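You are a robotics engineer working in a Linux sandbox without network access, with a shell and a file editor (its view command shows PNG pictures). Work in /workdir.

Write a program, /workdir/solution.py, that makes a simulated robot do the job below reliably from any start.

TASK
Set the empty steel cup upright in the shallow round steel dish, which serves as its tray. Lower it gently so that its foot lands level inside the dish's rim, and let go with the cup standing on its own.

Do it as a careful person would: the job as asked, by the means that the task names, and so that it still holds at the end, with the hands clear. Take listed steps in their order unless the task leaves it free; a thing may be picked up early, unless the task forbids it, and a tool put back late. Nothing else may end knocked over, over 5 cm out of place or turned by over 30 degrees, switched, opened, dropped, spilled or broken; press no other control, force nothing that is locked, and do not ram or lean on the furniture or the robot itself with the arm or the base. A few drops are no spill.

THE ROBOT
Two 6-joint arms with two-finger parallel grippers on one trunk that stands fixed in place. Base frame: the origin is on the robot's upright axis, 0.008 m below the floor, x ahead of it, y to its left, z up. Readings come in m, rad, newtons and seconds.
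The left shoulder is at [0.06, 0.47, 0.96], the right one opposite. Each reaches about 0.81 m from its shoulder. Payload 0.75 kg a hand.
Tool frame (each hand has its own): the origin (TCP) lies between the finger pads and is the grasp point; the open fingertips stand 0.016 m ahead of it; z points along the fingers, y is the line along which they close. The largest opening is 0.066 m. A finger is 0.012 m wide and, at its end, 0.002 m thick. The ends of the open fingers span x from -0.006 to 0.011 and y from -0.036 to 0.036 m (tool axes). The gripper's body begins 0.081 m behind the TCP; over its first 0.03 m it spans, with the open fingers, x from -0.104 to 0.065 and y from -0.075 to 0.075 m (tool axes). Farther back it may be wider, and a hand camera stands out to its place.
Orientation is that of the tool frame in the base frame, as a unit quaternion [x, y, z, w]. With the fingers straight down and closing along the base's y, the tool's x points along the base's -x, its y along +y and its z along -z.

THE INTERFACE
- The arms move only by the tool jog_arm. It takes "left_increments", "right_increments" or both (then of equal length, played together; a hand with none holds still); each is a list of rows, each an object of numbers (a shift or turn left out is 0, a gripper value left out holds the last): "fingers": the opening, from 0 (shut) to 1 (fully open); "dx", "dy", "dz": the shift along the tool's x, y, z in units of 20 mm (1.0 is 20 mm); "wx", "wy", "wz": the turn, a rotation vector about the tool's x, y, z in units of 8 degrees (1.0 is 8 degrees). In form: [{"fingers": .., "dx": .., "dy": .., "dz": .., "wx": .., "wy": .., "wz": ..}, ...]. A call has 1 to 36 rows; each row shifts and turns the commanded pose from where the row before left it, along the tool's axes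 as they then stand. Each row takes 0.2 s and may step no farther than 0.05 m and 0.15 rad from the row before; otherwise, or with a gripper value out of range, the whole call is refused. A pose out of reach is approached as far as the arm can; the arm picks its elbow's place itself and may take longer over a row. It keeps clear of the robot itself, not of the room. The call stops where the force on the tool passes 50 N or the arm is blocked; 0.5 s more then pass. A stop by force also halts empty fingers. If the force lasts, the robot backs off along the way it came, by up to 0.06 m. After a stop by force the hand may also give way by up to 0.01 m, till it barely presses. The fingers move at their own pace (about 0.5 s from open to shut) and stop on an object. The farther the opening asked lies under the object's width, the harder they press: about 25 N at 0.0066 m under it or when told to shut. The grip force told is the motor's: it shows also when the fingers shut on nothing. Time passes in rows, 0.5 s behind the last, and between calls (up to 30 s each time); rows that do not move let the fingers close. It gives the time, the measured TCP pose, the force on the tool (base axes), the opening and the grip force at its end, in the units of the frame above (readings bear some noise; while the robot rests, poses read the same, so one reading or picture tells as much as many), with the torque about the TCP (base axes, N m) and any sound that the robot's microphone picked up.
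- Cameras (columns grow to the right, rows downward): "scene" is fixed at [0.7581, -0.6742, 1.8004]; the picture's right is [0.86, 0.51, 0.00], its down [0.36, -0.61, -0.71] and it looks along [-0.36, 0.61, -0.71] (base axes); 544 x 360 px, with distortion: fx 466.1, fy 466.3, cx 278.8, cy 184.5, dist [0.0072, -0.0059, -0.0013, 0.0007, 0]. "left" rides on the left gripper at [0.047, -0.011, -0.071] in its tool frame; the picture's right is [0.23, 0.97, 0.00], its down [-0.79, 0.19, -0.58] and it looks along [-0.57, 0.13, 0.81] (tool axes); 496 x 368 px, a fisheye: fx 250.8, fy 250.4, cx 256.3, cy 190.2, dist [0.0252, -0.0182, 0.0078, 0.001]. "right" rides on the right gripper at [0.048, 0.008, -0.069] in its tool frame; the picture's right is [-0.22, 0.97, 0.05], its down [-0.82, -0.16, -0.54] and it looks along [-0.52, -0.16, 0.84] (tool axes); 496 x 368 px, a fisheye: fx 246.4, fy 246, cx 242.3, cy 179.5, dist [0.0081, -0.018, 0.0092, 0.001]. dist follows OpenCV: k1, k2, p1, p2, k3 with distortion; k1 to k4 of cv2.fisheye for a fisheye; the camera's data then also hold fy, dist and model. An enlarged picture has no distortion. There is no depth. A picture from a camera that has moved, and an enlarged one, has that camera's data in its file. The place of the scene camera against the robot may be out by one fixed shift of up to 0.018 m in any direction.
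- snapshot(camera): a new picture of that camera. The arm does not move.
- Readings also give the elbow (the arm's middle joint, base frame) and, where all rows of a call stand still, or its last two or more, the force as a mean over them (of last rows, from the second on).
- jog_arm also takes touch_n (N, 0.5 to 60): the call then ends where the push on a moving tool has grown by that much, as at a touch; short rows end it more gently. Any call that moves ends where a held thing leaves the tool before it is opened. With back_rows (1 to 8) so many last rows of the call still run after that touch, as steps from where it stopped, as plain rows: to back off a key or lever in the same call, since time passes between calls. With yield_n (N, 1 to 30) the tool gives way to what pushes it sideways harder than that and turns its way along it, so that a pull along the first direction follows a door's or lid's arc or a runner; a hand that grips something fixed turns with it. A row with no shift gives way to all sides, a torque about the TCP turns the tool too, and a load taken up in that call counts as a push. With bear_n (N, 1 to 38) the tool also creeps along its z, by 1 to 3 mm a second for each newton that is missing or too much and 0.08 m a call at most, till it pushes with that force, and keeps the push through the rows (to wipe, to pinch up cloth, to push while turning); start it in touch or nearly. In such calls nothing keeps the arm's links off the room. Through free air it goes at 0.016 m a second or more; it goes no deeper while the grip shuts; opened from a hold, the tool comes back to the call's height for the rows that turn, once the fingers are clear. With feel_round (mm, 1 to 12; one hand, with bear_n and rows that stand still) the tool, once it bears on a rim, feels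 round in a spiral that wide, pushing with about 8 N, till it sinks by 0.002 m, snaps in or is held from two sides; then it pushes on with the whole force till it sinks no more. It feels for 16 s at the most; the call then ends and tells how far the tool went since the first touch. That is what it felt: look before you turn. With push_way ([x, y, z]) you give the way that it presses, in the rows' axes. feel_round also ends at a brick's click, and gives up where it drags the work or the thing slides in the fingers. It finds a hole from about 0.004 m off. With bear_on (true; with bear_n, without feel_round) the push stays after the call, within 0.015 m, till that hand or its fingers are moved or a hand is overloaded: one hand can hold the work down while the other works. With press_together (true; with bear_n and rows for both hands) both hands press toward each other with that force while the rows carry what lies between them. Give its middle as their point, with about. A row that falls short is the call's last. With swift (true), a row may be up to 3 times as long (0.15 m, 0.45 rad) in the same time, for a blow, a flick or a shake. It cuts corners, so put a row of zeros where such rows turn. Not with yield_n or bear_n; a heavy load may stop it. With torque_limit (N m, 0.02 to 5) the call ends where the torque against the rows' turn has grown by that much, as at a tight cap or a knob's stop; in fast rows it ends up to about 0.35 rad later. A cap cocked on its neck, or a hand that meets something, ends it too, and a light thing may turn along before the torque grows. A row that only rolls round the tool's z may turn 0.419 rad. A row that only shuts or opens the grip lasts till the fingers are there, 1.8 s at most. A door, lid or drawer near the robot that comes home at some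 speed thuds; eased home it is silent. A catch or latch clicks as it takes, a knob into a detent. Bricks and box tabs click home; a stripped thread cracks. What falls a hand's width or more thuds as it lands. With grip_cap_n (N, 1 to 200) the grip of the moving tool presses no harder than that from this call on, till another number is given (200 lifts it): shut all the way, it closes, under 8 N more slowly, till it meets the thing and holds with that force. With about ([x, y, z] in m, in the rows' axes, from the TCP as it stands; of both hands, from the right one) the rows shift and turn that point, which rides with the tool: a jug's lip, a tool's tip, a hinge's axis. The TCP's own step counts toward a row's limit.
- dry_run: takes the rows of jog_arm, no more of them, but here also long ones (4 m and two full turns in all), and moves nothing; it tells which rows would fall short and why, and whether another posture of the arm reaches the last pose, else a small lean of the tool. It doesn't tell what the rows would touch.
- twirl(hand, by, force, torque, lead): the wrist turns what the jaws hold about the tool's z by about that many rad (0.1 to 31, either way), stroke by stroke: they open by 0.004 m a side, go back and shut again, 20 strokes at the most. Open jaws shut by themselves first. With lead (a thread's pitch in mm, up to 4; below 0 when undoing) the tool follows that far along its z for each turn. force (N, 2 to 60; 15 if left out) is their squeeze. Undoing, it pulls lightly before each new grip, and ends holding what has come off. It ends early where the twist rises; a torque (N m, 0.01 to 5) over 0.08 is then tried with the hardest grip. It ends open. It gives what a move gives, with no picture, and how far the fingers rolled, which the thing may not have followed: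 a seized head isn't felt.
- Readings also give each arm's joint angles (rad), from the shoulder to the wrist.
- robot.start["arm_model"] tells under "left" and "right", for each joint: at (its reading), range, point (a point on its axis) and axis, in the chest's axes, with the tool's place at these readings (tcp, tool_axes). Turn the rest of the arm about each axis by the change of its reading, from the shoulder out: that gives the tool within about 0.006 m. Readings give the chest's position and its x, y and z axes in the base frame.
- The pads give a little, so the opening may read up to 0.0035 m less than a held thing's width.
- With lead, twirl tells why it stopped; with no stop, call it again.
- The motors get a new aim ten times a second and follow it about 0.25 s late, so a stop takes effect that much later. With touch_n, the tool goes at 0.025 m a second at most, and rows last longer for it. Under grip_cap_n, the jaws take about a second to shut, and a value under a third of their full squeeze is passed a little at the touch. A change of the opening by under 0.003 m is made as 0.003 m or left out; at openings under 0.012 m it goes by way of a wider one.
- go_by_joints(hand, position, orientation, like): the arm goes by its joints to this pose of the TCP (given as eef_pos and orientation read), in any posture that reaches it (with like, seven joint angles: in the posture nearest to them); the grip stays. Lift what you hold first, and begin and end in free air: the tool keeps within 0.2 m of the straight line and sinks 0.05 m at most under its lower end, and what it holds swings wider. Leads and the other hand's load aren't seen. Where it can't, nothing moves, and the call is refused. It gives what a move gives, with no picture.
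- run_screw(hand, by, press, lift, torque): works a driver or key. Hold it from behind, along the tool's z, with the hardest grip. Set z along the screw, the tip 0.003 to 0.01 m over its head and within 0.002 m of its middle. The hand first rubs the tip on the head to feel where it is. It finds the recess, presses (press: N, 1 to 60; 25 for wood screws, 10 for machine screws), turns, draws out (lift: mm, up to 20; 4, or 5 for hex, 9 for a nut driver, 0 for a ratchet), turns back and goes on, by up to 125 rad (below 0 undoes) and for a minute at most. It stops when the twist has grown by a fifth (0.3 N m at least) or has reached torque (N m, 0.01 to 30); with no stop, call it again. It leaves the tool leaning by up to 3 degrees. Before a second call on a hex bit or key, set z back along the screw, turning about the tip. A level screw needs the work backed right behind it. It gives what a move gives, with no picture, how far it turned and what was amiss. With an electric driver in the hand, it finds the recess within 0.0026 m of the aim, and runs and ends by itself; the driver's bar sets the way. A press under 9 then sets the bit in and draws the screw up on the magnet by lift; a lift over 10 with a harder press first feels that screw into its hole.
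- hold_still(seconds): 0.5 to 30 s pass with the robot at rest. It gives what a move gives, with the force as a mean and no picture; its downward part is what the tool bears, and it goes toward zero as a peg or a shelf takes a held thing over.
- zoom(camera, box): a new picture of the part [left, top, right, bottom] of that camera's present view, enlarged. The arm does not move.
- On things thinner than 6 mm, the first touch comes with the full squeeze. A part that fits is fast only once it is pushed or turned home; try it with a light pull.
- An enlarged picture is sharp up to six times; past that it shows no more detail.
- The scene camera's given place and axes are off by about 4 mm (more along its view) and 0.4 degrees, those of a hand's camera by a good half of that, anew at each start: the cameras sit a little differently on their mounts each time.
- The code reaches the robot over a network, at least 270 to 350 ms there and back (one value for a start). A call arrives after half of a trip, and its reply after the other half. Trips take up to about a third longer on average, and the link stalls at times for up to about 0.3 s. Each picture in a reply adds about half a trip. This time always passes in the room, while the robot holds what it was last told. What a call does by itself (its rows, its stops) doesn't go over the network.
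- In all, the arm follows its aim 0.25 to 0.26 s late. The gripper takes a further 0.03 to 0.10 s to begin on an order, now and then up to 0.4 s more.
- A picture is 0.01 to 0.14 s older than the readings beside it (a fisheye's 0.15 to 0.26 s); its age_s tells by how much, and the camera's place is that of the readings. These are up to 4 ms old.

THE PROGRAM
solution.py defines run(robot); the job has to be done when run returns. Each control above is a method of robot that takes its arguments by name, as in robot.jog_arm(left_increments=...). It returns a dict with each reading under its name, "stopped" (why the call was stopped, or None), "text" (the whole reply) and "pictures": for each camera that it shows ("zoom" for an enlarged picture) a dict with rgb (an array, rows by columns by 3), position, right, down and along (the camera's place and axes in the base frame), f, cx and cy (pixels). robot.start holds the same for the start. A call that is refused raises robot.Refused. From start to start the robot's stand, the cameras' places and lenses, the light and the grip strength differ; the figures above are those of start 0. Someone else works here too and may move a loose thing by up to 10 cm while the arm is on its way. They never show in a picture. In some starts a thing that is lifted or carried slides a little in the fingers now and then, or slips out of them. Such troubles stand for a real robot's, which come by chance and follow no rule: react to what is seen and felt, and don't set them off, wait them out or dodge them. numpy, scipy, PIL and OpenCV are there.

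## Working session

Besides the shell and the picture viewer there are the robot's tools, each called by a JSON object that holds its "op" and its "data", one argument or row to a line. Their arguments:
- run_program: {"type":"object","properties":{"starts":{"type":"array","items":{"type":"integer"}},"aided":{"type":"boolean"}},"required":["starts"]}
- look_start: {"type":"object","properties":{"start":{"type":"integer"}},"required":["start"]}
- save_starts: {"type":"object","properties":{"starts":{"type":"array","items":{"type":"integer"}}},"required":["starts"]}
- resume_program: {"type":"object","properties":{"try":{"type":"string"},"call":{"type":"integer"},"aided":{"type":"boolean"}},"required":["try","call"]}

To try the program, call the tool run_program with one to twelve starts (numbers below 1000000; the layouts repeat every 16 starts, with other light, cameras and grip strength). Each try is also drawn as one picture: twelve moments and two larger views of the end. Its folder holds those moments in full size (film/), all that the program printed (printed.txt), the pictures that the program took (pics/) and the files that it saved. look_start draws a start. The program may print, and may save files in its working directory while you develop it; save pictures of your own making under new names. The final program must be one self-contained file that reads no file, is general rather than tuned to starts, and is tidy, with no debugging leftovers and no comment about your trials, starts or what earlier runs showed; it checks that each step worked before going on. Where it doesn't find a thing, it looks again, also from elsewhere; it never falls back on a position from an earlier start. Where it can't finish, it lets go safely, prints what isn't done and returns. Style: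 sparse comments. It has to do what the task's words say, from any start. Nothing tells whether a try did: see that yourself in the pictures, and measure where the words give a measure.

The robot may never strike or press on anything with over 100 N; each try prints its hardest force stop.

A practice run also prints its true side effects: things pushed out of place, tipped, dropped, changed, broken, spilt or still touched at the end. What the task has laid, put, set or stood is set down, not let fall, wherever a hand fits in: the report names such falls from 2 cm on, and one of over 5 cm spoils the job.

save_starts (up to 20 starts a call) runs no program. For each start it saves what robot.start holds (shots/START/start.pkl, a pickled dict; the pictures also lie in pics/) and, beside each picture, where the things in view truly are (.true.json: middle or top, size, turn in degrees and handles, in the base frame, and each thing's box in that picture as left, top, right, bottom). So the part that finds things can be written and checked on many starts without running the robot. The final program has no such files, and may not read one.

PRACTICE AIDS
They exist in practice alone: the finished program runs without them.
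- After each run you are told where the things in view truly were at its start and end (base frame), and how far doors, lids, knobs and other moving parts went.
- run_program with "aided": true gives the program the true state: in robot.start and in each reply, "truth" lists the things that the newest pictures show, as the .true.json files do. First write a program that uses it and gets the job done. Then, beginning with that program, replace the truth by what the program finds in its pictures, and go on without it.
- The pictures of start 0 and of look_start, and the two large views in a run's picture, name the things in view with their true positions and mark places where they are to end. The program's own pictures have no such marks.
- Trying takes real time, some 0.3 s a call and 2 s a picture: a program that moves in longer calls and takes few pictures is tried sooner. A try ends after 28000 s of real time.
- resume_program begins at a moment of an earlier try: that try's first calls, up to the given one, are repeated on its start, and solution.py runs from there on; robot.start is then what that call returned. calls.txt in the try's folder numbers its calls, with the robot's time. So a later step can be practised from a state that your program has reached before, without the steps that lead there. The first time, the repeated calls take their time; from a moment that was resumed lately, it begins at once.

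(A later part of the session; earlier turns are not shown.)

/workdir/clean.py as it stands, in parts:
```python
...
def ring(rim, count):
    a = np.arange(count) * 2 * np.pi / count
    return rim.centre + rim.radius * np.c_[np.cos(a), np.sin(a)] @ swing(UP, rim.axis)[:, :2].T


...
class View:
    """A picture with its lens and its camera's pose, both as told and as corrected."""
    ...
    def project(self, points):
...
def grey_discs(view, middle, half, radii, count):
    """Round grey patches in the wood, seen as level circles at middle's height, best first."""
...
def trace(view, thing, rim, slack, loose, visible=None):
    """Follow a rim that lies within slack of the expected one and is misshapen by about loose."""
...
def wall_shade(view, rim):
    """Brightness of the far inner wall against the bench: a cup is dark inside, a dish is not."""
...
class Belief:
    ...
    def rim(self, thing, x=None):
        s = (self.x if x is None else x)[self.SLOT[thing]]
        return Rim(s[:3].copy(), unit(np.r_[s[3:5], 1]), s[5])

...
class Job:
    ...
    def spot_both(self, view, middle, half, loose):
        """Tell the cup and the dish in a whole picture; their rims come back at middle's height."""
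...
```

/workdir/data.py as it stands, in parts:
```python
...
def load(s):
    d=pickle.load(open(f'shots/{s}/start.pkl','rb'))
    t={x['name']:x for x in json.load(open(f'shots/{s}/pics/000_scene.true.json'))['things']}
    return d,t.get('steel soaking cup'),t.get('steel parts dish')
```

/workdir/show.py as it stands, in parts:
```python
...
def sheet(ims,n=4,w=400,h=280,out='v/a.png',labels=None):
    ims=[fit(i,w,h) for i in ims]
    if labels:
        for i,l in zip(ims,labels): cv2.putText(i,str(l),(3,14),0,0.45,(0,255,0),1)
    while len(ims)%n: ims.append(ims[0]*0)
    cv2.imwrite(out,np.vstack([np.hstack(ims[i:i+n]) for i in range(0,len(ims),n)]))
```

```bash
cd /workdir && cat src/z_dev.py mk.sh summ.py marks.py show.py data.py
```

```text
# ---- dev
import pickle, traceback
np.set_printoptions(precision=1, suppress=True, linewidth=200)
_LOG=[]; _PICS=[]; _S={'t':0,'truth':{},'job':None,'n':0}
def _log(*a): _LOG.append('%3d %5.1f '%(_S['n'],_S['t'])+' '.join(str(x) for x in a))
class _R:
    def __init__(s,r): s._r=r; s.start=r.start; s.Refused=r.Refused
    def __getattr__(s,n):
        def f(**k):
            r=getattr(s._r,n)(**k); _S['t']=r.get('time_s',_S['t']); _S['n']+=1
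            for t in r.get('truth') or []:
                if n in('zoom','snapshot') and t['name'] in('steel soaking cup','steel parts dish'): _S['truth'][t['name'].split()[-1]]=t
            if 'time_s' in r: _S['last']=r
            if r.get('stopped'): _log('STOPPED',r['stopped'])
            for l in r['text'].split('\n'):
                if 'sound' in l or 'heard' in l: _log('SOUND',l)
            return r
        return f
def _wrap(cls,name,after=None,before=True):
    o=getattr(cls,name)
    def f(s,*a,**k):
        if cls is Job: _S['job']=s
        if before: _log('>',name,*[x for x in a if isinstance(x,str)])
        try: r=o(s,*a,**k)
        except (Retry,GiveUp) as e:
            if not getattr(e,'told',0): e.told=1; _log('!!',name,type(e).__name__,e)
            raise
        if after: after(s,r,*a,**k)
        return r
    setattr(cls,name,f)
def _state(j):
    c,d=j.cup,j.dish; H=j.cup_height or CUP_HEIGHT*c.radius
    s='foot-seat %s lean %s'%((c.centre-H*c.axis-j.seat)*1e3,np.degrees(c.axis[:2]))
    T=_S['truth']
    if len(T)==2:
        rel=np.subtract(T['cup']['centre'],T['dish']['centre']); est=c.centre-H/2*c.axis-d.centre+DISH_HEIGHT/2*d.radius*UP
        s+=' | true %s tilt %s/%s err %s'%((rel*1e3).round().astype(int),T['cup']['tilt'],T['dish']['tilt'],(est-rel)*1e3)
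        if _S.get('dish')!=T['dish']['centre']: _S['dish']=T['dish']['centre']; s+=' DISH %s'%_S['dish']
    return s
def _fuse(b,r,tr):
    _S['fz']=' '.join('%s%s:%.2f/%.1f%s'%(t.view.camera[0],t.thing[0],t.share,b.misfit(t),'' if any(t is u for u in r) else 'X') for t in tr)
def _follow(j,r,view,thing,slack,loose,rim=None):
    if not _PICS or _PICS[-1][0] is not view: _PICS.append([view,view.rgb[...,::-1].astype('u1').copy(),'%d %s'%(_S['n'],view.camera)])
    im=_PICS[-1][1]
    for u in view.project(ring(rim or j.belief.rim(thing),40)): cv2.circle(im,tuple(np.int32(np.clip(u+.5,-9,9999))),1,(0,255,0),-1)
    if r:
        for u in view.project(view.origin+r.rays@view.axes.T): cv2.circle(im,tuple(np.int32(u+.5)),2,(0,0,255) if thing=='cup' else (255,0,0),-1)
def _err(j,h):
    s,t=j.belief.error(h); return 'shift %s turn %s'%(s*1e3,np.degrees(rotvec(t)))
def _mv(a,r,tcp,frame,*k):
    _log('  move',a.hand[0],(a.tcp*1e3).round(),'miss',(a.tcp-tcp)*1e3,np.degrees(rotvec(a.frame@frame.T)),'w %.1f'%(a.width*1e3),'F',np.round(_S['last'][a.hand+'_wrist_force']),'spare %.0f'%(a.posture(a.tcp,a.frame)[2]*1e3))
_JN=[]; _gl=Arm.glide
def _glide(a,tcp,frame,*k):
    q0,f0=a.joints.copy(),a.flank.copy(); r=_gl(a,tcp,frame,*k)
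    _JN.append((a.inverse(tcp,frame,a.joints)-q0,a.joints-q0,a.flank-f0,a.PLAY.copy(),np.ones(6)*a.posture(tcp,frame)[2])); return r
Arm.glide=_glide
_wrap(Belief,'fuse',_fuse,False); _wrap(Job,'follow',_follow,False)
_wrap(Arm,'glide',_mv,False); _wrap(Arm,'travel',_mv,False); _wrap(Arm,'fingers',lambda a,r,*k:_log('  fingers %.1f'%(a.width*1e3)),False)
_wrap(Job,'watch',lambda j,r,*a,**k:_log('  watch',_S['fz'],_state(j)),False)
_wrap(Job,'regain',lambda j,r,*a,**k:_log('  regained',_S['fz'],_state(j)))
_wrap(Job,'take_watch',lambda j,r,h:_log('  take',h,_S['fz'],_err(j,h)),False)
_wrap(Job,'sight_from_hand',lambda j,r,*a:_log('  sight',_S['fz'],_err(j,j.grip.hand)),False)
_wrap(Job,'pick_up',lambda j,r,*a:_log('  grip',j.grip.hand,j.grip.side,np.degrees(j.grip[2:]),'w,depth',np.array(j.pinch_pose()[2:])*1e3))
_wrap(Job,'survey',lambda j,r,*a:_log('  surveyed',j.watchers,'cup',j.cup.centre*1e3,'R,Rd,H',np.array([j.cup.radius,j.dish.radius,j.cup_height or 0])*1e3,[(t['centre'][:2],t['foot_top_z'],t['size']) for k,t in _S['truth'].items() if k=='cup']))
for _n in ('carry','lower','let_go','set_down','recover'):
    if hasattr(Job,_n): _wrap(Job,_n)
_run=run
def run(robot):
    try: _run(_R(robot))
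    except Exception: _log(traceback.format_exc()); print(traceback.format_exc()[-300:])
    finally:
        pickle.dump(_JN,open('joints.pkl','wb'))
        open('log.txt','w').write('\n'.join(_LOG)+'\n')
        pickle.dump([(cv2.imencode('.jpg',p[1])[1],p[2]) for p in _PICS],open('marks.pkl','wb'))
cat src/a_vision.py src/b_belief.py src/c_arm.py src/d_job.py > clean.py
if [ "$1" = final ]; then cp clean.py solution.py; else cat clean.py $1 src/z_dev.py > solution.py; fi
python3 -c "import solution"
import sys,glob,re,numpy as np
runs=sorted(glob.glob('runs/*_start*')); last=sys.argv[1] if len(sys.argv)>1 else runs[-1][5:8]
for d in [r for r in runs if r[5:8]==last]:
    L=open(d+'/log.txt').read().split('\n')[:-1]
    ev=[' '.join(l.split()[:1]+l.split()[2:])[:110] for l in L if re.search('!!|STOPPED|SOUND|> regain|Traceback|Error',l)]
    g=[l.split('grip ')[1].split(' w,')[0] for l in L if '  grip' in l]
    W=[l for l in L if '  watch' in l]
    er=[np.abs(np.array(re.search(r'err \[(.*?)\]',l)[1].split(),float)).max() for l in W[1:] if 'err' in l]
    def after(tag): return [next((x for x in L[i:] if '  watch' in x),'') for i,l in enumerate(L) if tag in l]
    def before(tag,k=1): return [[x for x in L[:i] if '  watch' in x][-k] for i,l in enumerate(L) if tag in l]
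    def sh(l):
        m=re.search(r'true (.*) err',l) or re.search(r'foot-seat (.*)',l); return re.sub(' +',' ',m[1]) if m else ''
    print(d[5:],L[-1].split()[:2],g,'err %.1f'%max(er or [0]),'lift',[sh(l).split(']',1)[-1] for l in after('> carry')],'land',[sh(l) for l in before('> let_go',2)],'end',sh(W[-1]) if W else '','dishmoves',sum('DISH' in l for l in L)-1,'rej',sum(l.count('X ') for l in L))
    for e in ev: print('     ',e)
import sys,glob; from show import *
d=sorted(glob.glob(f'runs/*_start{sys.argv[1]}'))[-1]
M=pickle.load(open(d+'/marks.pkl','rb'))
lo,hi=int(sys.argv[2]),int(sys.argv[3])
M=[m for m in M if lo<=int(m[1].split()[0])<=hi][:15]
sheet([cv2.imdecode(m[0],1) for m in M],5,280,220,labels=[m[1] for m in M])
import sys,pickle,cv2,numpy as np
def fit(im,w=400,h=280):
    s=min(w/im.shape[1],h/im.shape[0]); im=cv2.resize(im,None,fx=s,fy=s,interpolation=cv2.INTER_AREA)
    o=np.zeros((h,w,3),'u1'); o[:im.shape[0],:im.shape[1]]=im[:h,:w]; return o
def sheet(ims,n=4,w=400,h=280,out='v/a.png',labels=None):
    ims=[fit(i,w,h) for i in ims]
    if labels:
        for i,l in zip(ims,labels): cv2.putText(i,str(l),(3,14),0,0.45,(0,255,0),1)
    while len(ims)%n: ims.append(ims[0]*0)
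    cv2.imwrite(out,np.vstack([np.hstack(ims[i:i+n]) for i in range(0,len(ims),n)]))
import json,pickle,numpy as np
def load(s):
    d=pickle.load(open(f'shots/{s}/start.pkl','rb'))
    t={x['name']:x for x in json.load(open(f'shots/{s}/pics/000_scene.true.json'))['things']}
    return d,t.get('steel soaking cup'),t.get('steel parts dish')
```

```bash
cd /workdir && for s in 2 3 5 7 6; do echo == $s; head -14 runs/011_start$s/log.txt | cut -c1-220; ls runs/011_start$s/pics | grep png | head -14 | tr '\n' ' '; done
```

```text
== 2
  0   0.0 > survey
  4   4.2   move r [ 257. -127. 1168.] miss [ 1.1  1.1 -2.4] [-0.3  0.1 -0.1] w 66.0 F [ -0.   1. -10.] spare 35
  6   7.2   move r [ 204. -241. 1239.] miss [ 2.5  3.9 -5.7] [-1.1  0.7 -0. ] w 66.0 F [ 4.  9. 12.] spare 133
  7   9.1   move l [ 260.  131. 1168.] miss [ 0.7 -0.3 -2.8] [ 0.2 -0.1  0.1] w 66.0 F [-10.  18. -18.] spare 37
  9  12.3   move l [ 186.  278. 1243.] miss [ 1.5 -2.5 -3.1] [ 0.8  0.9 -0. ] w 66.0 F [ 2. -7. 14.] spare 141
 11  12.3   watch sc:0.86/0.3 sd:1.00/0.5 foot-seat [ -13.2 -171.5  -16.3] lean [0. 0.] | true [  -3 -168   29] tilt 0/0 err [-10.2  -3.5 -10.4] DISH [0.374, 0.088, 0.964]
 14  12.3   take right sc:0.86/0.3 sd:1.00/0.5 shift [ 99.   61.8 -66.2] turn [27.5 -7.2 13.3]
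 15  12.3   take left sc:0.86/0.3 sd:1.00/0.5 shift [0. 0. 0.] turn [0. 0. 0.]
 15  12.3 !! survey Lost no hand camera shows both things
 15  12.3 > recover
 15  12.3 > survey
 20  20.6   move r [ 205. -241. 1239.] miss [ 3.3  4.2 -5.8] [-1.   0.6  0.1] w 66.0 F [ 4.  9. 11.] spare 133
 22  22.8   move l [ 186.  278. 1243.] miss [ 0.9 -1.5 -3.3] [ 0.8  0.9 -0. ] w 66.0 F [-1. -3.  5.] spare 141
 24  22.8   watch sc:0.86/0.3 sd:1.00/0.5 foot-seat [ -13.4 -171.4  -16.5] lean [0. 0.] | true [  -3 -168   29] tilt 0/0 err [-10.4  -3.4 -10.5]
000_left.png 000_right.png 000_scene.png 001_scene.png 002_zoom.png 003_zoom.png 012_zoom.png 013_zoom.png 014_right.png 015_right.png 016_right.png 017_left.png 018_scene.png 019_zoom.png == 3
  0   0.0 > survey
  4   4.3   move r [ 319. -156. 1124.] miss [ 0.6 -0.2 -1.2] [-0.1  0.2 -0.1] w 66.0 F [-11. -14. -12.] spare 58
  6   7.0   move r [ 268. -214. 1225.] miss [ 3.4  3.5 -8.5] [-1.3  1.3 -0.3] w 66.0 F [ 7.  8. 12.] spare 112
  7   9.3   move l [ 370.  199. 1110.] miss [ 1.2 -0.6 -4.1] [0.2 0.3 0. ] w 66.0 F [-15.  14. -14.] spare 63
  9  11.9   move l [ 265.  205. 1223.] miss [ 4.3 -4.2 -8.3] [1.3 1.1 0.4] w 66.0 F [  9. -10.  15.] spare 100
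 11  11.9   watch sc:0.82/0.2 sd:1.00/0.4 foot-seat [   6.8 -133.2   -3.1] lean [-0.  0.] | true [   9 -149   28] tilt 0/0 err [-2.2 15.8 -1.1] DISH [0.384, 0.083, 0.84]
 14  11.9   take right sc:0.82/0.2 sd:1.00/0.4 shift [ 87.9  69.4 -21.4] turn [41.2  9.6 12.9]
 15  11.9   take left sc:0.82/0.2 sd:1.00/0.4 shift [0. 0. 0.] turn [0. 0. 0.]
 15  11.9 !! survey Lost no hand camera shows both things
 15  11.9 > recover
 15  11.9 > survey
 20  19.6   move r [ 268. -214. 1225.] miss [ 3.5  3.5 -7.7] [-1.4  1.3 -0.3] w 66.0 F [ 8.  8. 12.] spare 112
 22  21.7   move l [ 265.  205. 1222.] miss [ 4.3 -4.5 -8.1] [1.3 1.1 0.3] w 66.0 F [  7. -10.  14.] spare 101
 24  21.7   watch sc:0.82/0.2 sd:1.00/0.4 foot-seat [   6.9 -133.5   -2.9] lean [-0.  0.] | true [   9 -149   28] tilt 0/0 err [-2.1 15.5 -0.8]
000_left.png 000_right.png 000_scene.png 001_scene.png 002_zoom.png 003_zoom.png 012_zoom.png 013_zoom.png 014_right.png 015_right.png 016_right.png 017_left.png 018_scene.png 019_zoom.png == 5
  0   0.0 > survey
  5   5.0   move l [ 259.  298. 1206.] miss [ 1.2 -2.4 -4.2] [ 0.7  1.  -0.3] w 66.0 F [ 5. -6. 10.] spare 178
  7   7.9   move r [ 292. -128. 1227.] miss [  3.6   7.1 -13.6] [-2.   1.3 -0. ] w 66.0 F [ 9. 16. 16.] spare 73
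  9   7.9   watch sc:0.96/0.4 sd:0.98/0.7 foot-seat [ -42.3 -176.5  -25.2] lean [0. 0.] | true [ -26 -172   29] tilt 0/0 err [-16.3  -4.5 -15.6] DISH [0.511, 0.152, 0.979]
 10   7.9   take left sc:0.96/0.4 sd:0.98/0.7 shift [0. 0. 0.] turn [0. 0. 0.]
 13   7.9   take right sc:0.96/0.4 sd:0.98/0.7 shift [134.2  13.4 -23.7] turn [ 20.7 -19.5  22.5]
 13   7.9 !! survey Lost no hand camera shows both things
 13   7.9 > recover
 13   7.9 > survey
 18  15.9   move l [ 260.  298. 1206.] miss [ 0.4 -0.2 -6. ] [0.7 0.9 0. ] w 66.0 F [ 0.  2. -4.] spare 178
 20  18.1   move r [ 293. -129. 1227.] miss [  4.7   7.6 -15. ] [-1.8  1.3  0.1] w 66.0 F [ 5. 10.  5.] spare 73
 22  18.1   watch sc:0.96/0.4 sd:0.99/0.7 foot-seat [ -42.3 -175.6  -25.2] lean [0. 0.] | true [ -26 -172   29] tilt 0/0 err [-16.3  -3.6 -15.7]
 25  18.1   take left sc:0.96/0.4 sd:0.99/0.7 shift [ 48.7 -33.8 -28.6] turn [ -2.4  -5.5 -43. ]
 28  18.1   take right sc:0.96/0.4 sd:0.99/0.7 shift [34.2 37.1  3.2] turn [ 20.9 -18.2   7.8]
000_left.png 000_right.png 000_scene.png 001_scene.png 002_zoom.png 003_zoom.png 009_zoom.png 010_zoom.png 011_left.png 012_right.png 013_right.png 014_right.png 015_scene.png 016_zoom.png == 7
  0   0.0 > survey
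  4   4.2   move r [ 309. -173. 1147.] miss [ 0.7  1.  -3.2] [-0.2  0.2  0.1] w 65.9 F [-12. -13. -14.] spare 56
  6   7.1   move r [ 261. -209. 1216.] miss [ 4.3  4.  -8.9] [-1.5  1.3 -0.2] w 65.9 F [ 8. 10. 13.] spare 114
  7   9.5   move l [ 272.   91. 1148.] miss [ 0.3 -1.4 -2. ] [ 0.3  0.1 -0. ] w 65.9 F [-12.  22. -19.] spare 20
  9  12.8   move l [ 235.  253. 1231.] miss [ 2.  -3.5 -5.4] [ 1.2  0.9 -0. ] w 65.9 F [ 4. -7. 12.] spare 150
 11  12.8   watch sc:0.90/0.2 sd:1.00/0.3 foot-seat [  16.7 -141.8    1. ] lean [-0.  0.] | true [  17 -160   26] tilt 0/0 err [-0.3 18.2  1.8] DISH [0.383, 0.053, 0.854]
 14  12.8   take right sc:0.90/0.2 sd:1.00/0.3 shift [ 30.1  27.6 -30.5] turn [ 19.1 -36.2  17.9]
 17  12.8   take left sc:0.90/0.2 sd:1.00/0.3 shift [ 85.5 -59.6  11.3] turn [-18.8 -20.5  -8.7]
 17  12.8 !! survey Lost no hand camera shows both things
 17  12.8 > recover
 17  12.8 > survey
 22  22.8   move r [ 260. -208. 1216.] miss [ 4.1  3.7 -9.3] [-1.5  1.3 -0.3] w 65.9 F [ 7.  8. 11.] spare 114
 24  25.0   move l [ 235.  254. 1232.] miss [ 2.5 -2.9 -5.3] [ 1.1  0.8 -0.1] w 65.9 F [ 2. -6.  8.] spare 150
 26  25.0   watch sc:0.90/0.2 sd:1.00/0.4 foot-seat [  16.8 -142.1    1. ] lean [-0.  0.] | true [  17 -160   26] tilt 0/0 err [-0.2 17.9  1.8]
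000_left.png 000_right.png 000_scene.png 001_scene.png 002_zoom.png 003_zoom.png 012_zoom.png 013_zoom.png 014_right.png 015_zoom.png 016_zoom.png 017_left.png 018_left.png 020_left.png == 6
  0   0.0 > survey
  4   3.9   move r [ 244. -669. 1174.] miss [ 1.6 -1.1 -3. ] [0.5 0.3 0.1] w 66.0 F [ -8.   9. -13.] spare 107
  6   7.8   move r [ 317. -240. 1247.] miss [  5.    3.1 -13.7] [-1.7  1.8  0. ] w 66.0 F [ 2.  1. -4.] spare 101
  6   7.8 !! survey Retry a pose is out of reach
  6   7.8 > recover
  6   7.8 > survey
  8   9.9   move r [ 317. -240. 1247.] miss [  5.    3.1 -13.7] [-1.7  1.8  0. ] w 66.0 F [ 2.  1. -5.] spare 101
  8   9.9 !! survey Retry a pose is out of reach
  8   9.9 > recover
  8   9.9 > survey
 10  12.2   move r [ 317. -240. 1247.] miss [  5.    3.1 -13.7] [-1.7  1.8  0. ] w 66.0 F [ 2.  0. -4.] spare 101
 10  12.2 !! survey Retry a pose is out of reach
 10  12.2 > recover
 10  12.2 > survey
000_left.png 000_right.png 000_scene.png 001_scene.png 002_zoom.png 003_zoom.png 
```

```bash
cd /workdir && python3 -c "
from show import *
f=['2/pics/014_right','2/pics/017_left','3/pics/014_right','3/pics/017_left','5/pics/011_left','5/pics/012_right','7/pics/014_right','7/pics/017_left']
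sheet([cv2.imread('runs/011_start'+x+'.png') for x in f],4,400,300,labels=f)"
```

```text
(no output)
```

View /workdir/v/a.png

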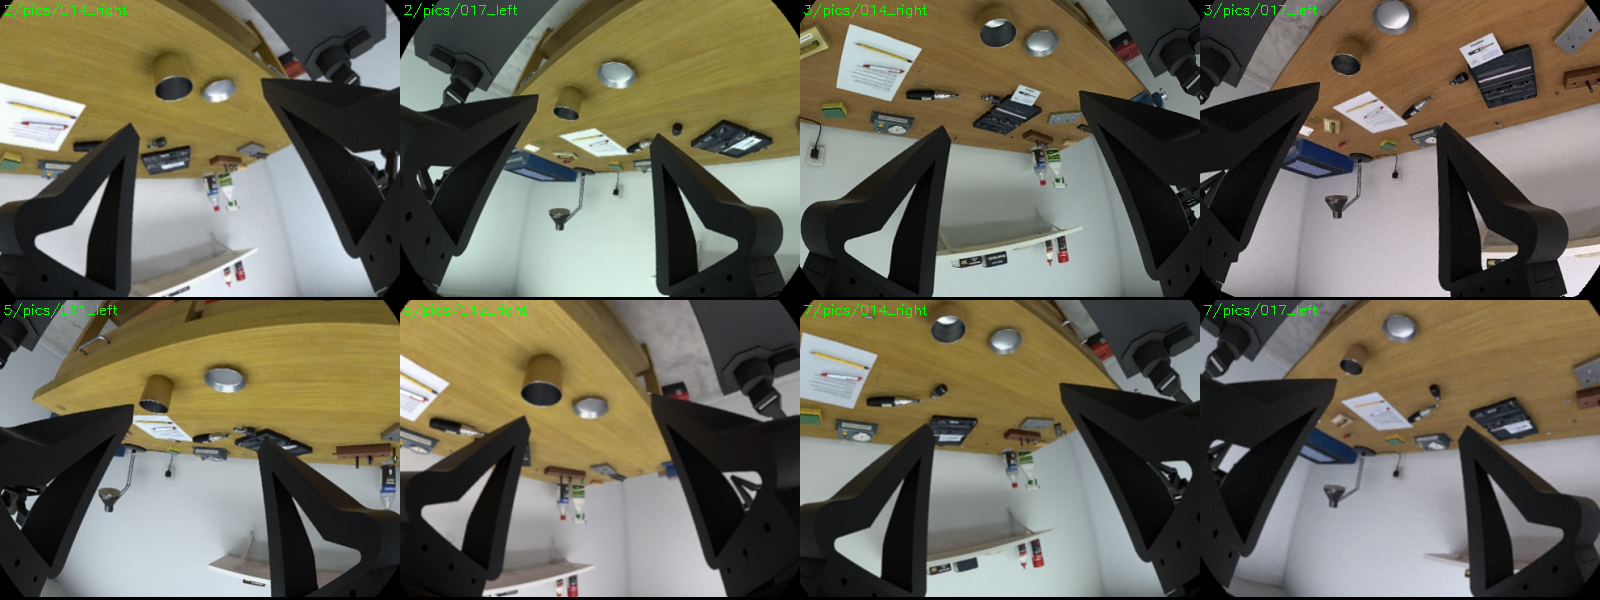

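```bash
cd /workdir && df -h . | tail -1 && nproc && cat runs/011_start2/pics/014_right.json | head -c 900; echo; ls runs/011_start2; head -20 runs/011_start2/calls.txt | cut -c1-150
cat > t_spot.py <<'E'
import sys,json,glob,pickle,cv2,numpy as np
from clean import *
from data import load
from show import sheet
np.set_printoptions(precision=3,suppress=True)
def pic(p):
    d=json.load(open(p+'.json')); d['rgb']=cv2.imread(p+'.png')[...,::-1]; return d
class R:
    def __init__(s,st): s.start=st
ims=[]
for f in ['2/pics/014_right','2/pics/017_left','3/pics/014_right','3/pics/017_left','5/pics/011_left','5/pics/012_right','7/pics/014_right','7/pics/017_left']:
    st,c,d=load(int(f[0])); j=Job(R(st))
    v=j.lenses['scene']; p=j.spot_both(v,np.array([.5,0,.93]),(.4,.95),.03)
    mid=(p['cup'].rim.centre+p['dish'].rim.centre)/2; mid=v.origin+(mid-v.origin)*(1-.016/(v.origin[2]-.93))
    h=View(f.split('_')[1],pic('runs/011_start'+f))
    print(f,'mid',mid,'true',c['centre'],d['centre'])
    im=h.rgb[...,::-1].astype('u1').copy()
    for i,disc in enumerate(grey_discs(h,mid,(.3,.35),(.02,.075),8)):
        t=trace(h,'dish',disc,.25*disc.radius,.08)
        for u in h.project(ring(disc,30)): cv2.circle(im,tuple(np.int32(u)),1,(0,255,0),-1)
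        cv2.putText(im,str(i),tuple(np.int32(h.project(disc.centre))),0,.5,(0,0,255),2)
        print('  ',i,disc.centre,'%.3f'%disc.radius,t and '%.2f %.3f %.2f'%(t.share,t.rim.radius,wall_shade(h,t.rim)))
    ims.append(im)
sheet(ims,4,400,300)
E
python3 t_spot.py
```

```text
/dev/vda        252G  2.0G   80G   3% /
2
{"position": [0.1527, -0.3025, 1.2725], "right": [-0.6976, 0.6847, 0.2112], "down": [0.3869, 0.1119, 0.9153], "along": [0.603, 0.7202, -0.343], "f": 254.0, "cx": 246.2, "cy": 182.6, "fy": 253.6, "dist": [0.0274, -0.0137, 0.0084, 0.0009], "model": "fisheye", "age_s": 0.225}
calls.txt
film
film.png
joints.pkl
log.txt
marks.pkl
pics
printed.txt
solution.py
1 0.2 s snapshot
2 1.4 s zoom
3 1.9 s zoom
4 4.2 s jog_arm
5 6.1 s go_by_joints
6 7.2 s jog_arm
7 9.1 s jog_arm
8 11.2 s go_by_joints
9 12.3 s jog_arm
10 12.7 s zoom
11 13.3 s zoom
12 13.8 s snapshot
13 14.8 s snapshot
14 15.3 s snapshot
15 15.8 s snapshot
16 16.6 s snapshot
17 17.7 s zoom
18 18.2 s zoom
19 19.5 s go_by_joints
20 20.6 s jog_arm
2/pics/014_right mid [0.331 0.025 0.946] true [0.371, -0.08, 0.993] [0.374, 0.088, 0.964]
   0 [0.391 0.127 0.946] 0.052 1.00 0.050 1.10
   1 [0.447 0.004 0.946] 0.052 1.00 0.055 0.36
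   2 [ 0.629 -0.205  0.946] 0.036 0.43 0.033 1.11
   3 [ 0.629 -0.325  0.946] 0.045 0.70 0.045 1.00
   4 [ 0.629 -0.28   0.946] 0.040 0.72 0.045 0.99
   5 [0.275 0.235 0.946] 0.024 0.23 0.025 0.34
   6 [0.187 0.173 0.946] 0.020 0.29 0.018 0.55
   7 [0.149 0.144 0.946] 0.063 0.22 0.059 0.69
2/pics/017_left mid [0.331 0.025 0.946] true [0.371, -0.08, 0.993] [0.374, 0.088, 0.964]
   0 [0.371 0.071 0.946] 0.049 0.97 0.048 1.12
   1 [ 0.422 -0.214  0.946] 0.047 0.96 0.056 0.71
   2 [ 0.293 -0.325  0.946] 0.052 0.17 0.052 0.28
   3 [ 0.593 -0.233  0.946] 0.054 0.42 0.052 1.04
   4 [ 0.296 -0.26   0.946] 0.023 0.33 0.020 0.83
3/pics/014_right mid [ 0.412 -0.007  0.946] true [0.393, -0.066, 0.868] [0.384, 0.083, 0.84]
   0 [ 0.346 -0.018  0.946] 0.035 0.96 0.034 0.96
   1 [ 0.373 -0.104  0.946] 0.033 0.94 0.034 0.35
   2 [0.621 0.094 0.946] 0.073 0.48 0.068 0.40
   3 [0.524 0.254 0.946] 0.038 0.51 0.037 0.93
   4 [ 0.483 -0.229  0.946] 0.020 0.41 0.019 1.03
   5 [0.495 0.071 0.946] 0.040 0.51 0.034 1.65
   6 [0.404 0.342 0.946] 0.063 0.19 0.064 0.25
   7 [ 0.581 -0.289  0.946] 0.073 0.33 0.073 1.09
3/pics/017_left mid [ 0.412 -0.007  0.946] true [0.393, -0.066, 0.868] [0.384, 0.083, 0.84]
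   0 [0.332 0.098 0.946] 0.036 0.77 0.037 0.79
   1 [ 0.372 -0.071  0.946] 0.036 0.94 0.040 0.29
   2 [ 0.388 -0.357  0.946] 0.060 0.19 0.064 0.21
   3 [0.579 0.242 0.946] 0.070 0.38 0.061 0.39
   4 [0.468 0.212 0.946] 0.038 0.38 0.032 1.59
   5 [0.495 0.289 0.946] 0.020 0.29 0.019 0.48
   6 [ 0.503 -0.242  0.946] 0.027 0.48 0.021 1.01
   7 [ 0.603 -0.193  0.946] 0.073 0.36 0.071 1.00
5/pics/011_left mid [0.431 0.128 0.946] true [0.485, -0.02, 1.008] [0.511, 0.152, 0.979]
   0 [0.498 0.158 0.946] 0.047 1.00 0.045 0.91
   1 [ 0.537 -0.109  0.946] 0.045 0.68 0.052 0.70
   2 [ 0.518 -0.222  0.946] 0.020 0.37 0.016 0.80
   3 [ 0.589 -0.222  0.946] 0.031 0.55 0.026 1.06
5/pics/012_right mid [0.431 0.128 0.946] true [0.485, -0.02, 1.008] [0.511, 0.152, 0.979]
   0 [0.555 0.189 0.946] 0.054 1.00 0.053 0.82
   1 [0.589 0.04  0.946] 0.052 1.00 0.057 0.27
   2 [ 0.704 -0.222  0.946] 0.040 0.64 0.041 1.01
7/pics/014_right mid [0.4   0.001 0.946] true [0.4, -0.107, 0.88] [0.383, 0.053, 0.854]
   0 [ 0.365 -0.16   0.946] 0.028 1.00 0.029 0.42
   1 [ 0.334 -0.062  0.946] 0.030 0.96 0.029 0.86
   2 [0.511 0.207 0.946] 0.033 0.54 0.029 0.96
   3 [ 0.649 -0.005  0.946] 0.073 0.40 0.071 0.45
   4 [0.492 0.249 0.946] 0.031 0.53 0.028 0.88
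   5 [ 0.698 -0.209  0.946] 0.022 0.32 0.021 0.79
   6 [ 0.478 -0.267  0.946] 0.020 0.40 0.018 1.02
   7 [ 0.571 -0.322  0.946] 0.070 0.26 0.066 0.97
7/pics/017_left mid [0.4   0.001 0.946] true [0.4, -0.107, 0.88] [0.383, 0.053, 0.854]
   0 [0.343 0.085 0.946] 0.035 0.93 0.034 0.86
   1 [ 0.378 -0.096  0.946] 0.028 0.78 0.036 0.47
   2 [ 0.4   -0.349  0.946] 0.073 0.21 0.076 0.28
   3 [0.698 0.193 0.946] 0.063 0.36 0.064 0.55
   4 [0.698 0.129 0.946] 0.042 0.47 0.046 0.46
   5 [ 0.527 -0.256  0.946] 0.045 0.42 0.032 0.96
   6 [ 0.4   -0.267  0.946] 0.038 0.29 0.037 0.28
   7 [ 0.549 -0.175  0.946] 0.063 0.44 0.053 1.04
```

View /workdir/v/a.png

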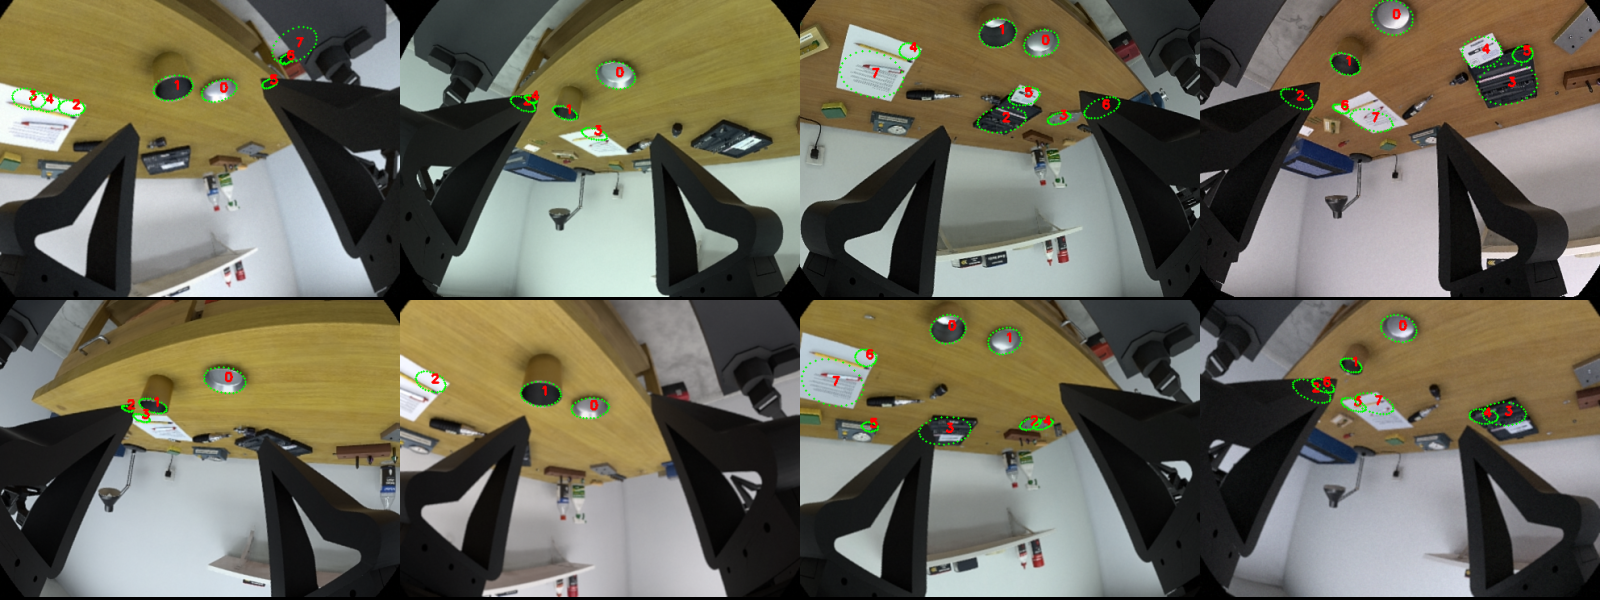

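```bash
cd /workdir && grep -n "" runs/011_start1/log.txt | sed -n '22,42p' | cut -c1-200; python3 marks.py 1 37 48
```

```text
22: 40  33.2   sight rc:0.92/0.2 rd:0.99/0.4 shift [-3.4  5.8  1.1] turn [-1.  -1.9 -2.1]
23: 41  38.3   move r [ 477.  -92. 1040.] miss [ 1.1 -0.1  0.2] [ 0.1  0.2 -0.1] w 66.0 F [-14. -10.  -3.] spare 112
24: 43  38.3 > regain cup
25: 48  38.3   regained sc:0.94/0.2 foot-seat [ -38.9 -234.4   -1. ] lean [0.3 0.3] | true [ -39 -235   29] tilt 0/0 err [0.3 0.8 4.2]
26: 48  38.3   watch sc:0.94/0.2 foot-seat [ -38.9 -234.4   -1. ] lean [0.3 0.3] | true [ -39 -235   29] tilt 0/0 err [0.3 0.8 4.2]
27: 48  38.3 !! pick_up Retry the cup was moved
28: 48  38.3 > recover
29: 48  38.3 > survey
30: 49  44.2   move r [ 479.  -94. 1108.] miss [ 1.7 -1.8 -1.2] [-0.1 -0.1 -0.3] w 66.0 F [-14. -12. -10.] spare 76
31: 51  47.1   move r [ 253. -294. 1260.] miss [ 4.7  3.9 -4.3] [-0.8  0.9 -0. ] w 66.0 F [ 7.  5. 10.] spare 111
32: 55  47.1   watch sc:0.93/0.3 sd:1.00/0.6 ld:1.00/0.6 foot-seat [ -38.8 -234.7   -0.4] lean [0.3 0.3] | true [ -39 -235   29] tilt 0/0 err [0.4 0.5 4.7]
33: 57  47.1   take right rc:1.00/0.2 rd:0.94/0.4 shift [5.5 1.5 4. ] turn [-0.8 -1.9 -4.7]
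34: 63  47.1   watch sc:0.93/0.3 sd:1.00/0.6 ld:0.99/0.5 rc:1.00/0.2 rd:0.93/0.5 foot-seat [ -39.2 -233.6   -1.7] lean [0.3 0.2] | true [ -39 -235   29] tilt 0/0 err [-0.   1.5  3.5]
35: 63  47.1   surveyed ['scene', 'left', 'right'] cup [ 435.9 -197.  1010.5] R,Rd,H [38.1 47.  78.4] [([0.439, -0.195], [0.928, 1.005], [0.078, 0.076, 0.077])]
36: 63  47.1 > pick_up
37: 64  57.0   move r [ 395. -185. 1079.] miss [-0.3  2.1 -7.5] [-0.2  0.7  0.1] w 66.0 F [0. 1. 7.] spare 188
38: 68  57.0   watch sc:0.84/0.3 sd:1.00/0.6 ld:1.00/0.5 foot-seat [ -39.3 -233.7   -1.4] lean [0.3 0.2] | true [ -39 -235   29] tilt 0/0 err [-0.   1.4  3.8]
39: 69  57.0   sight rc:0.91/0.2 rd:0.74/0.5 shift [-1.8  3.7  3.3] turn [-1.1 -1.7 -1.8]
40: 70  62.0   move r [ 426. -169. 1038.] miss [ 0.9 -0.6 -0.3] [-0.1  0.2 -0. ] w 66.0 F [-12.  -8.  -2.] spare 188
41: 72  62.0   watch sc:0.62/0.4 foot-seat [ -39.5 -233.9   -1.5] lean [0.3 0.2] | true [ -39 -235   29] tilt 0/0 err [-0.2  1.3  3.7]
42: 73  62.0   sight rc:0.91/0.2 rd:0.45/0.5 shift [-4.   4.8  2.8] turn [-1.2 -1.7 -1.3]
```

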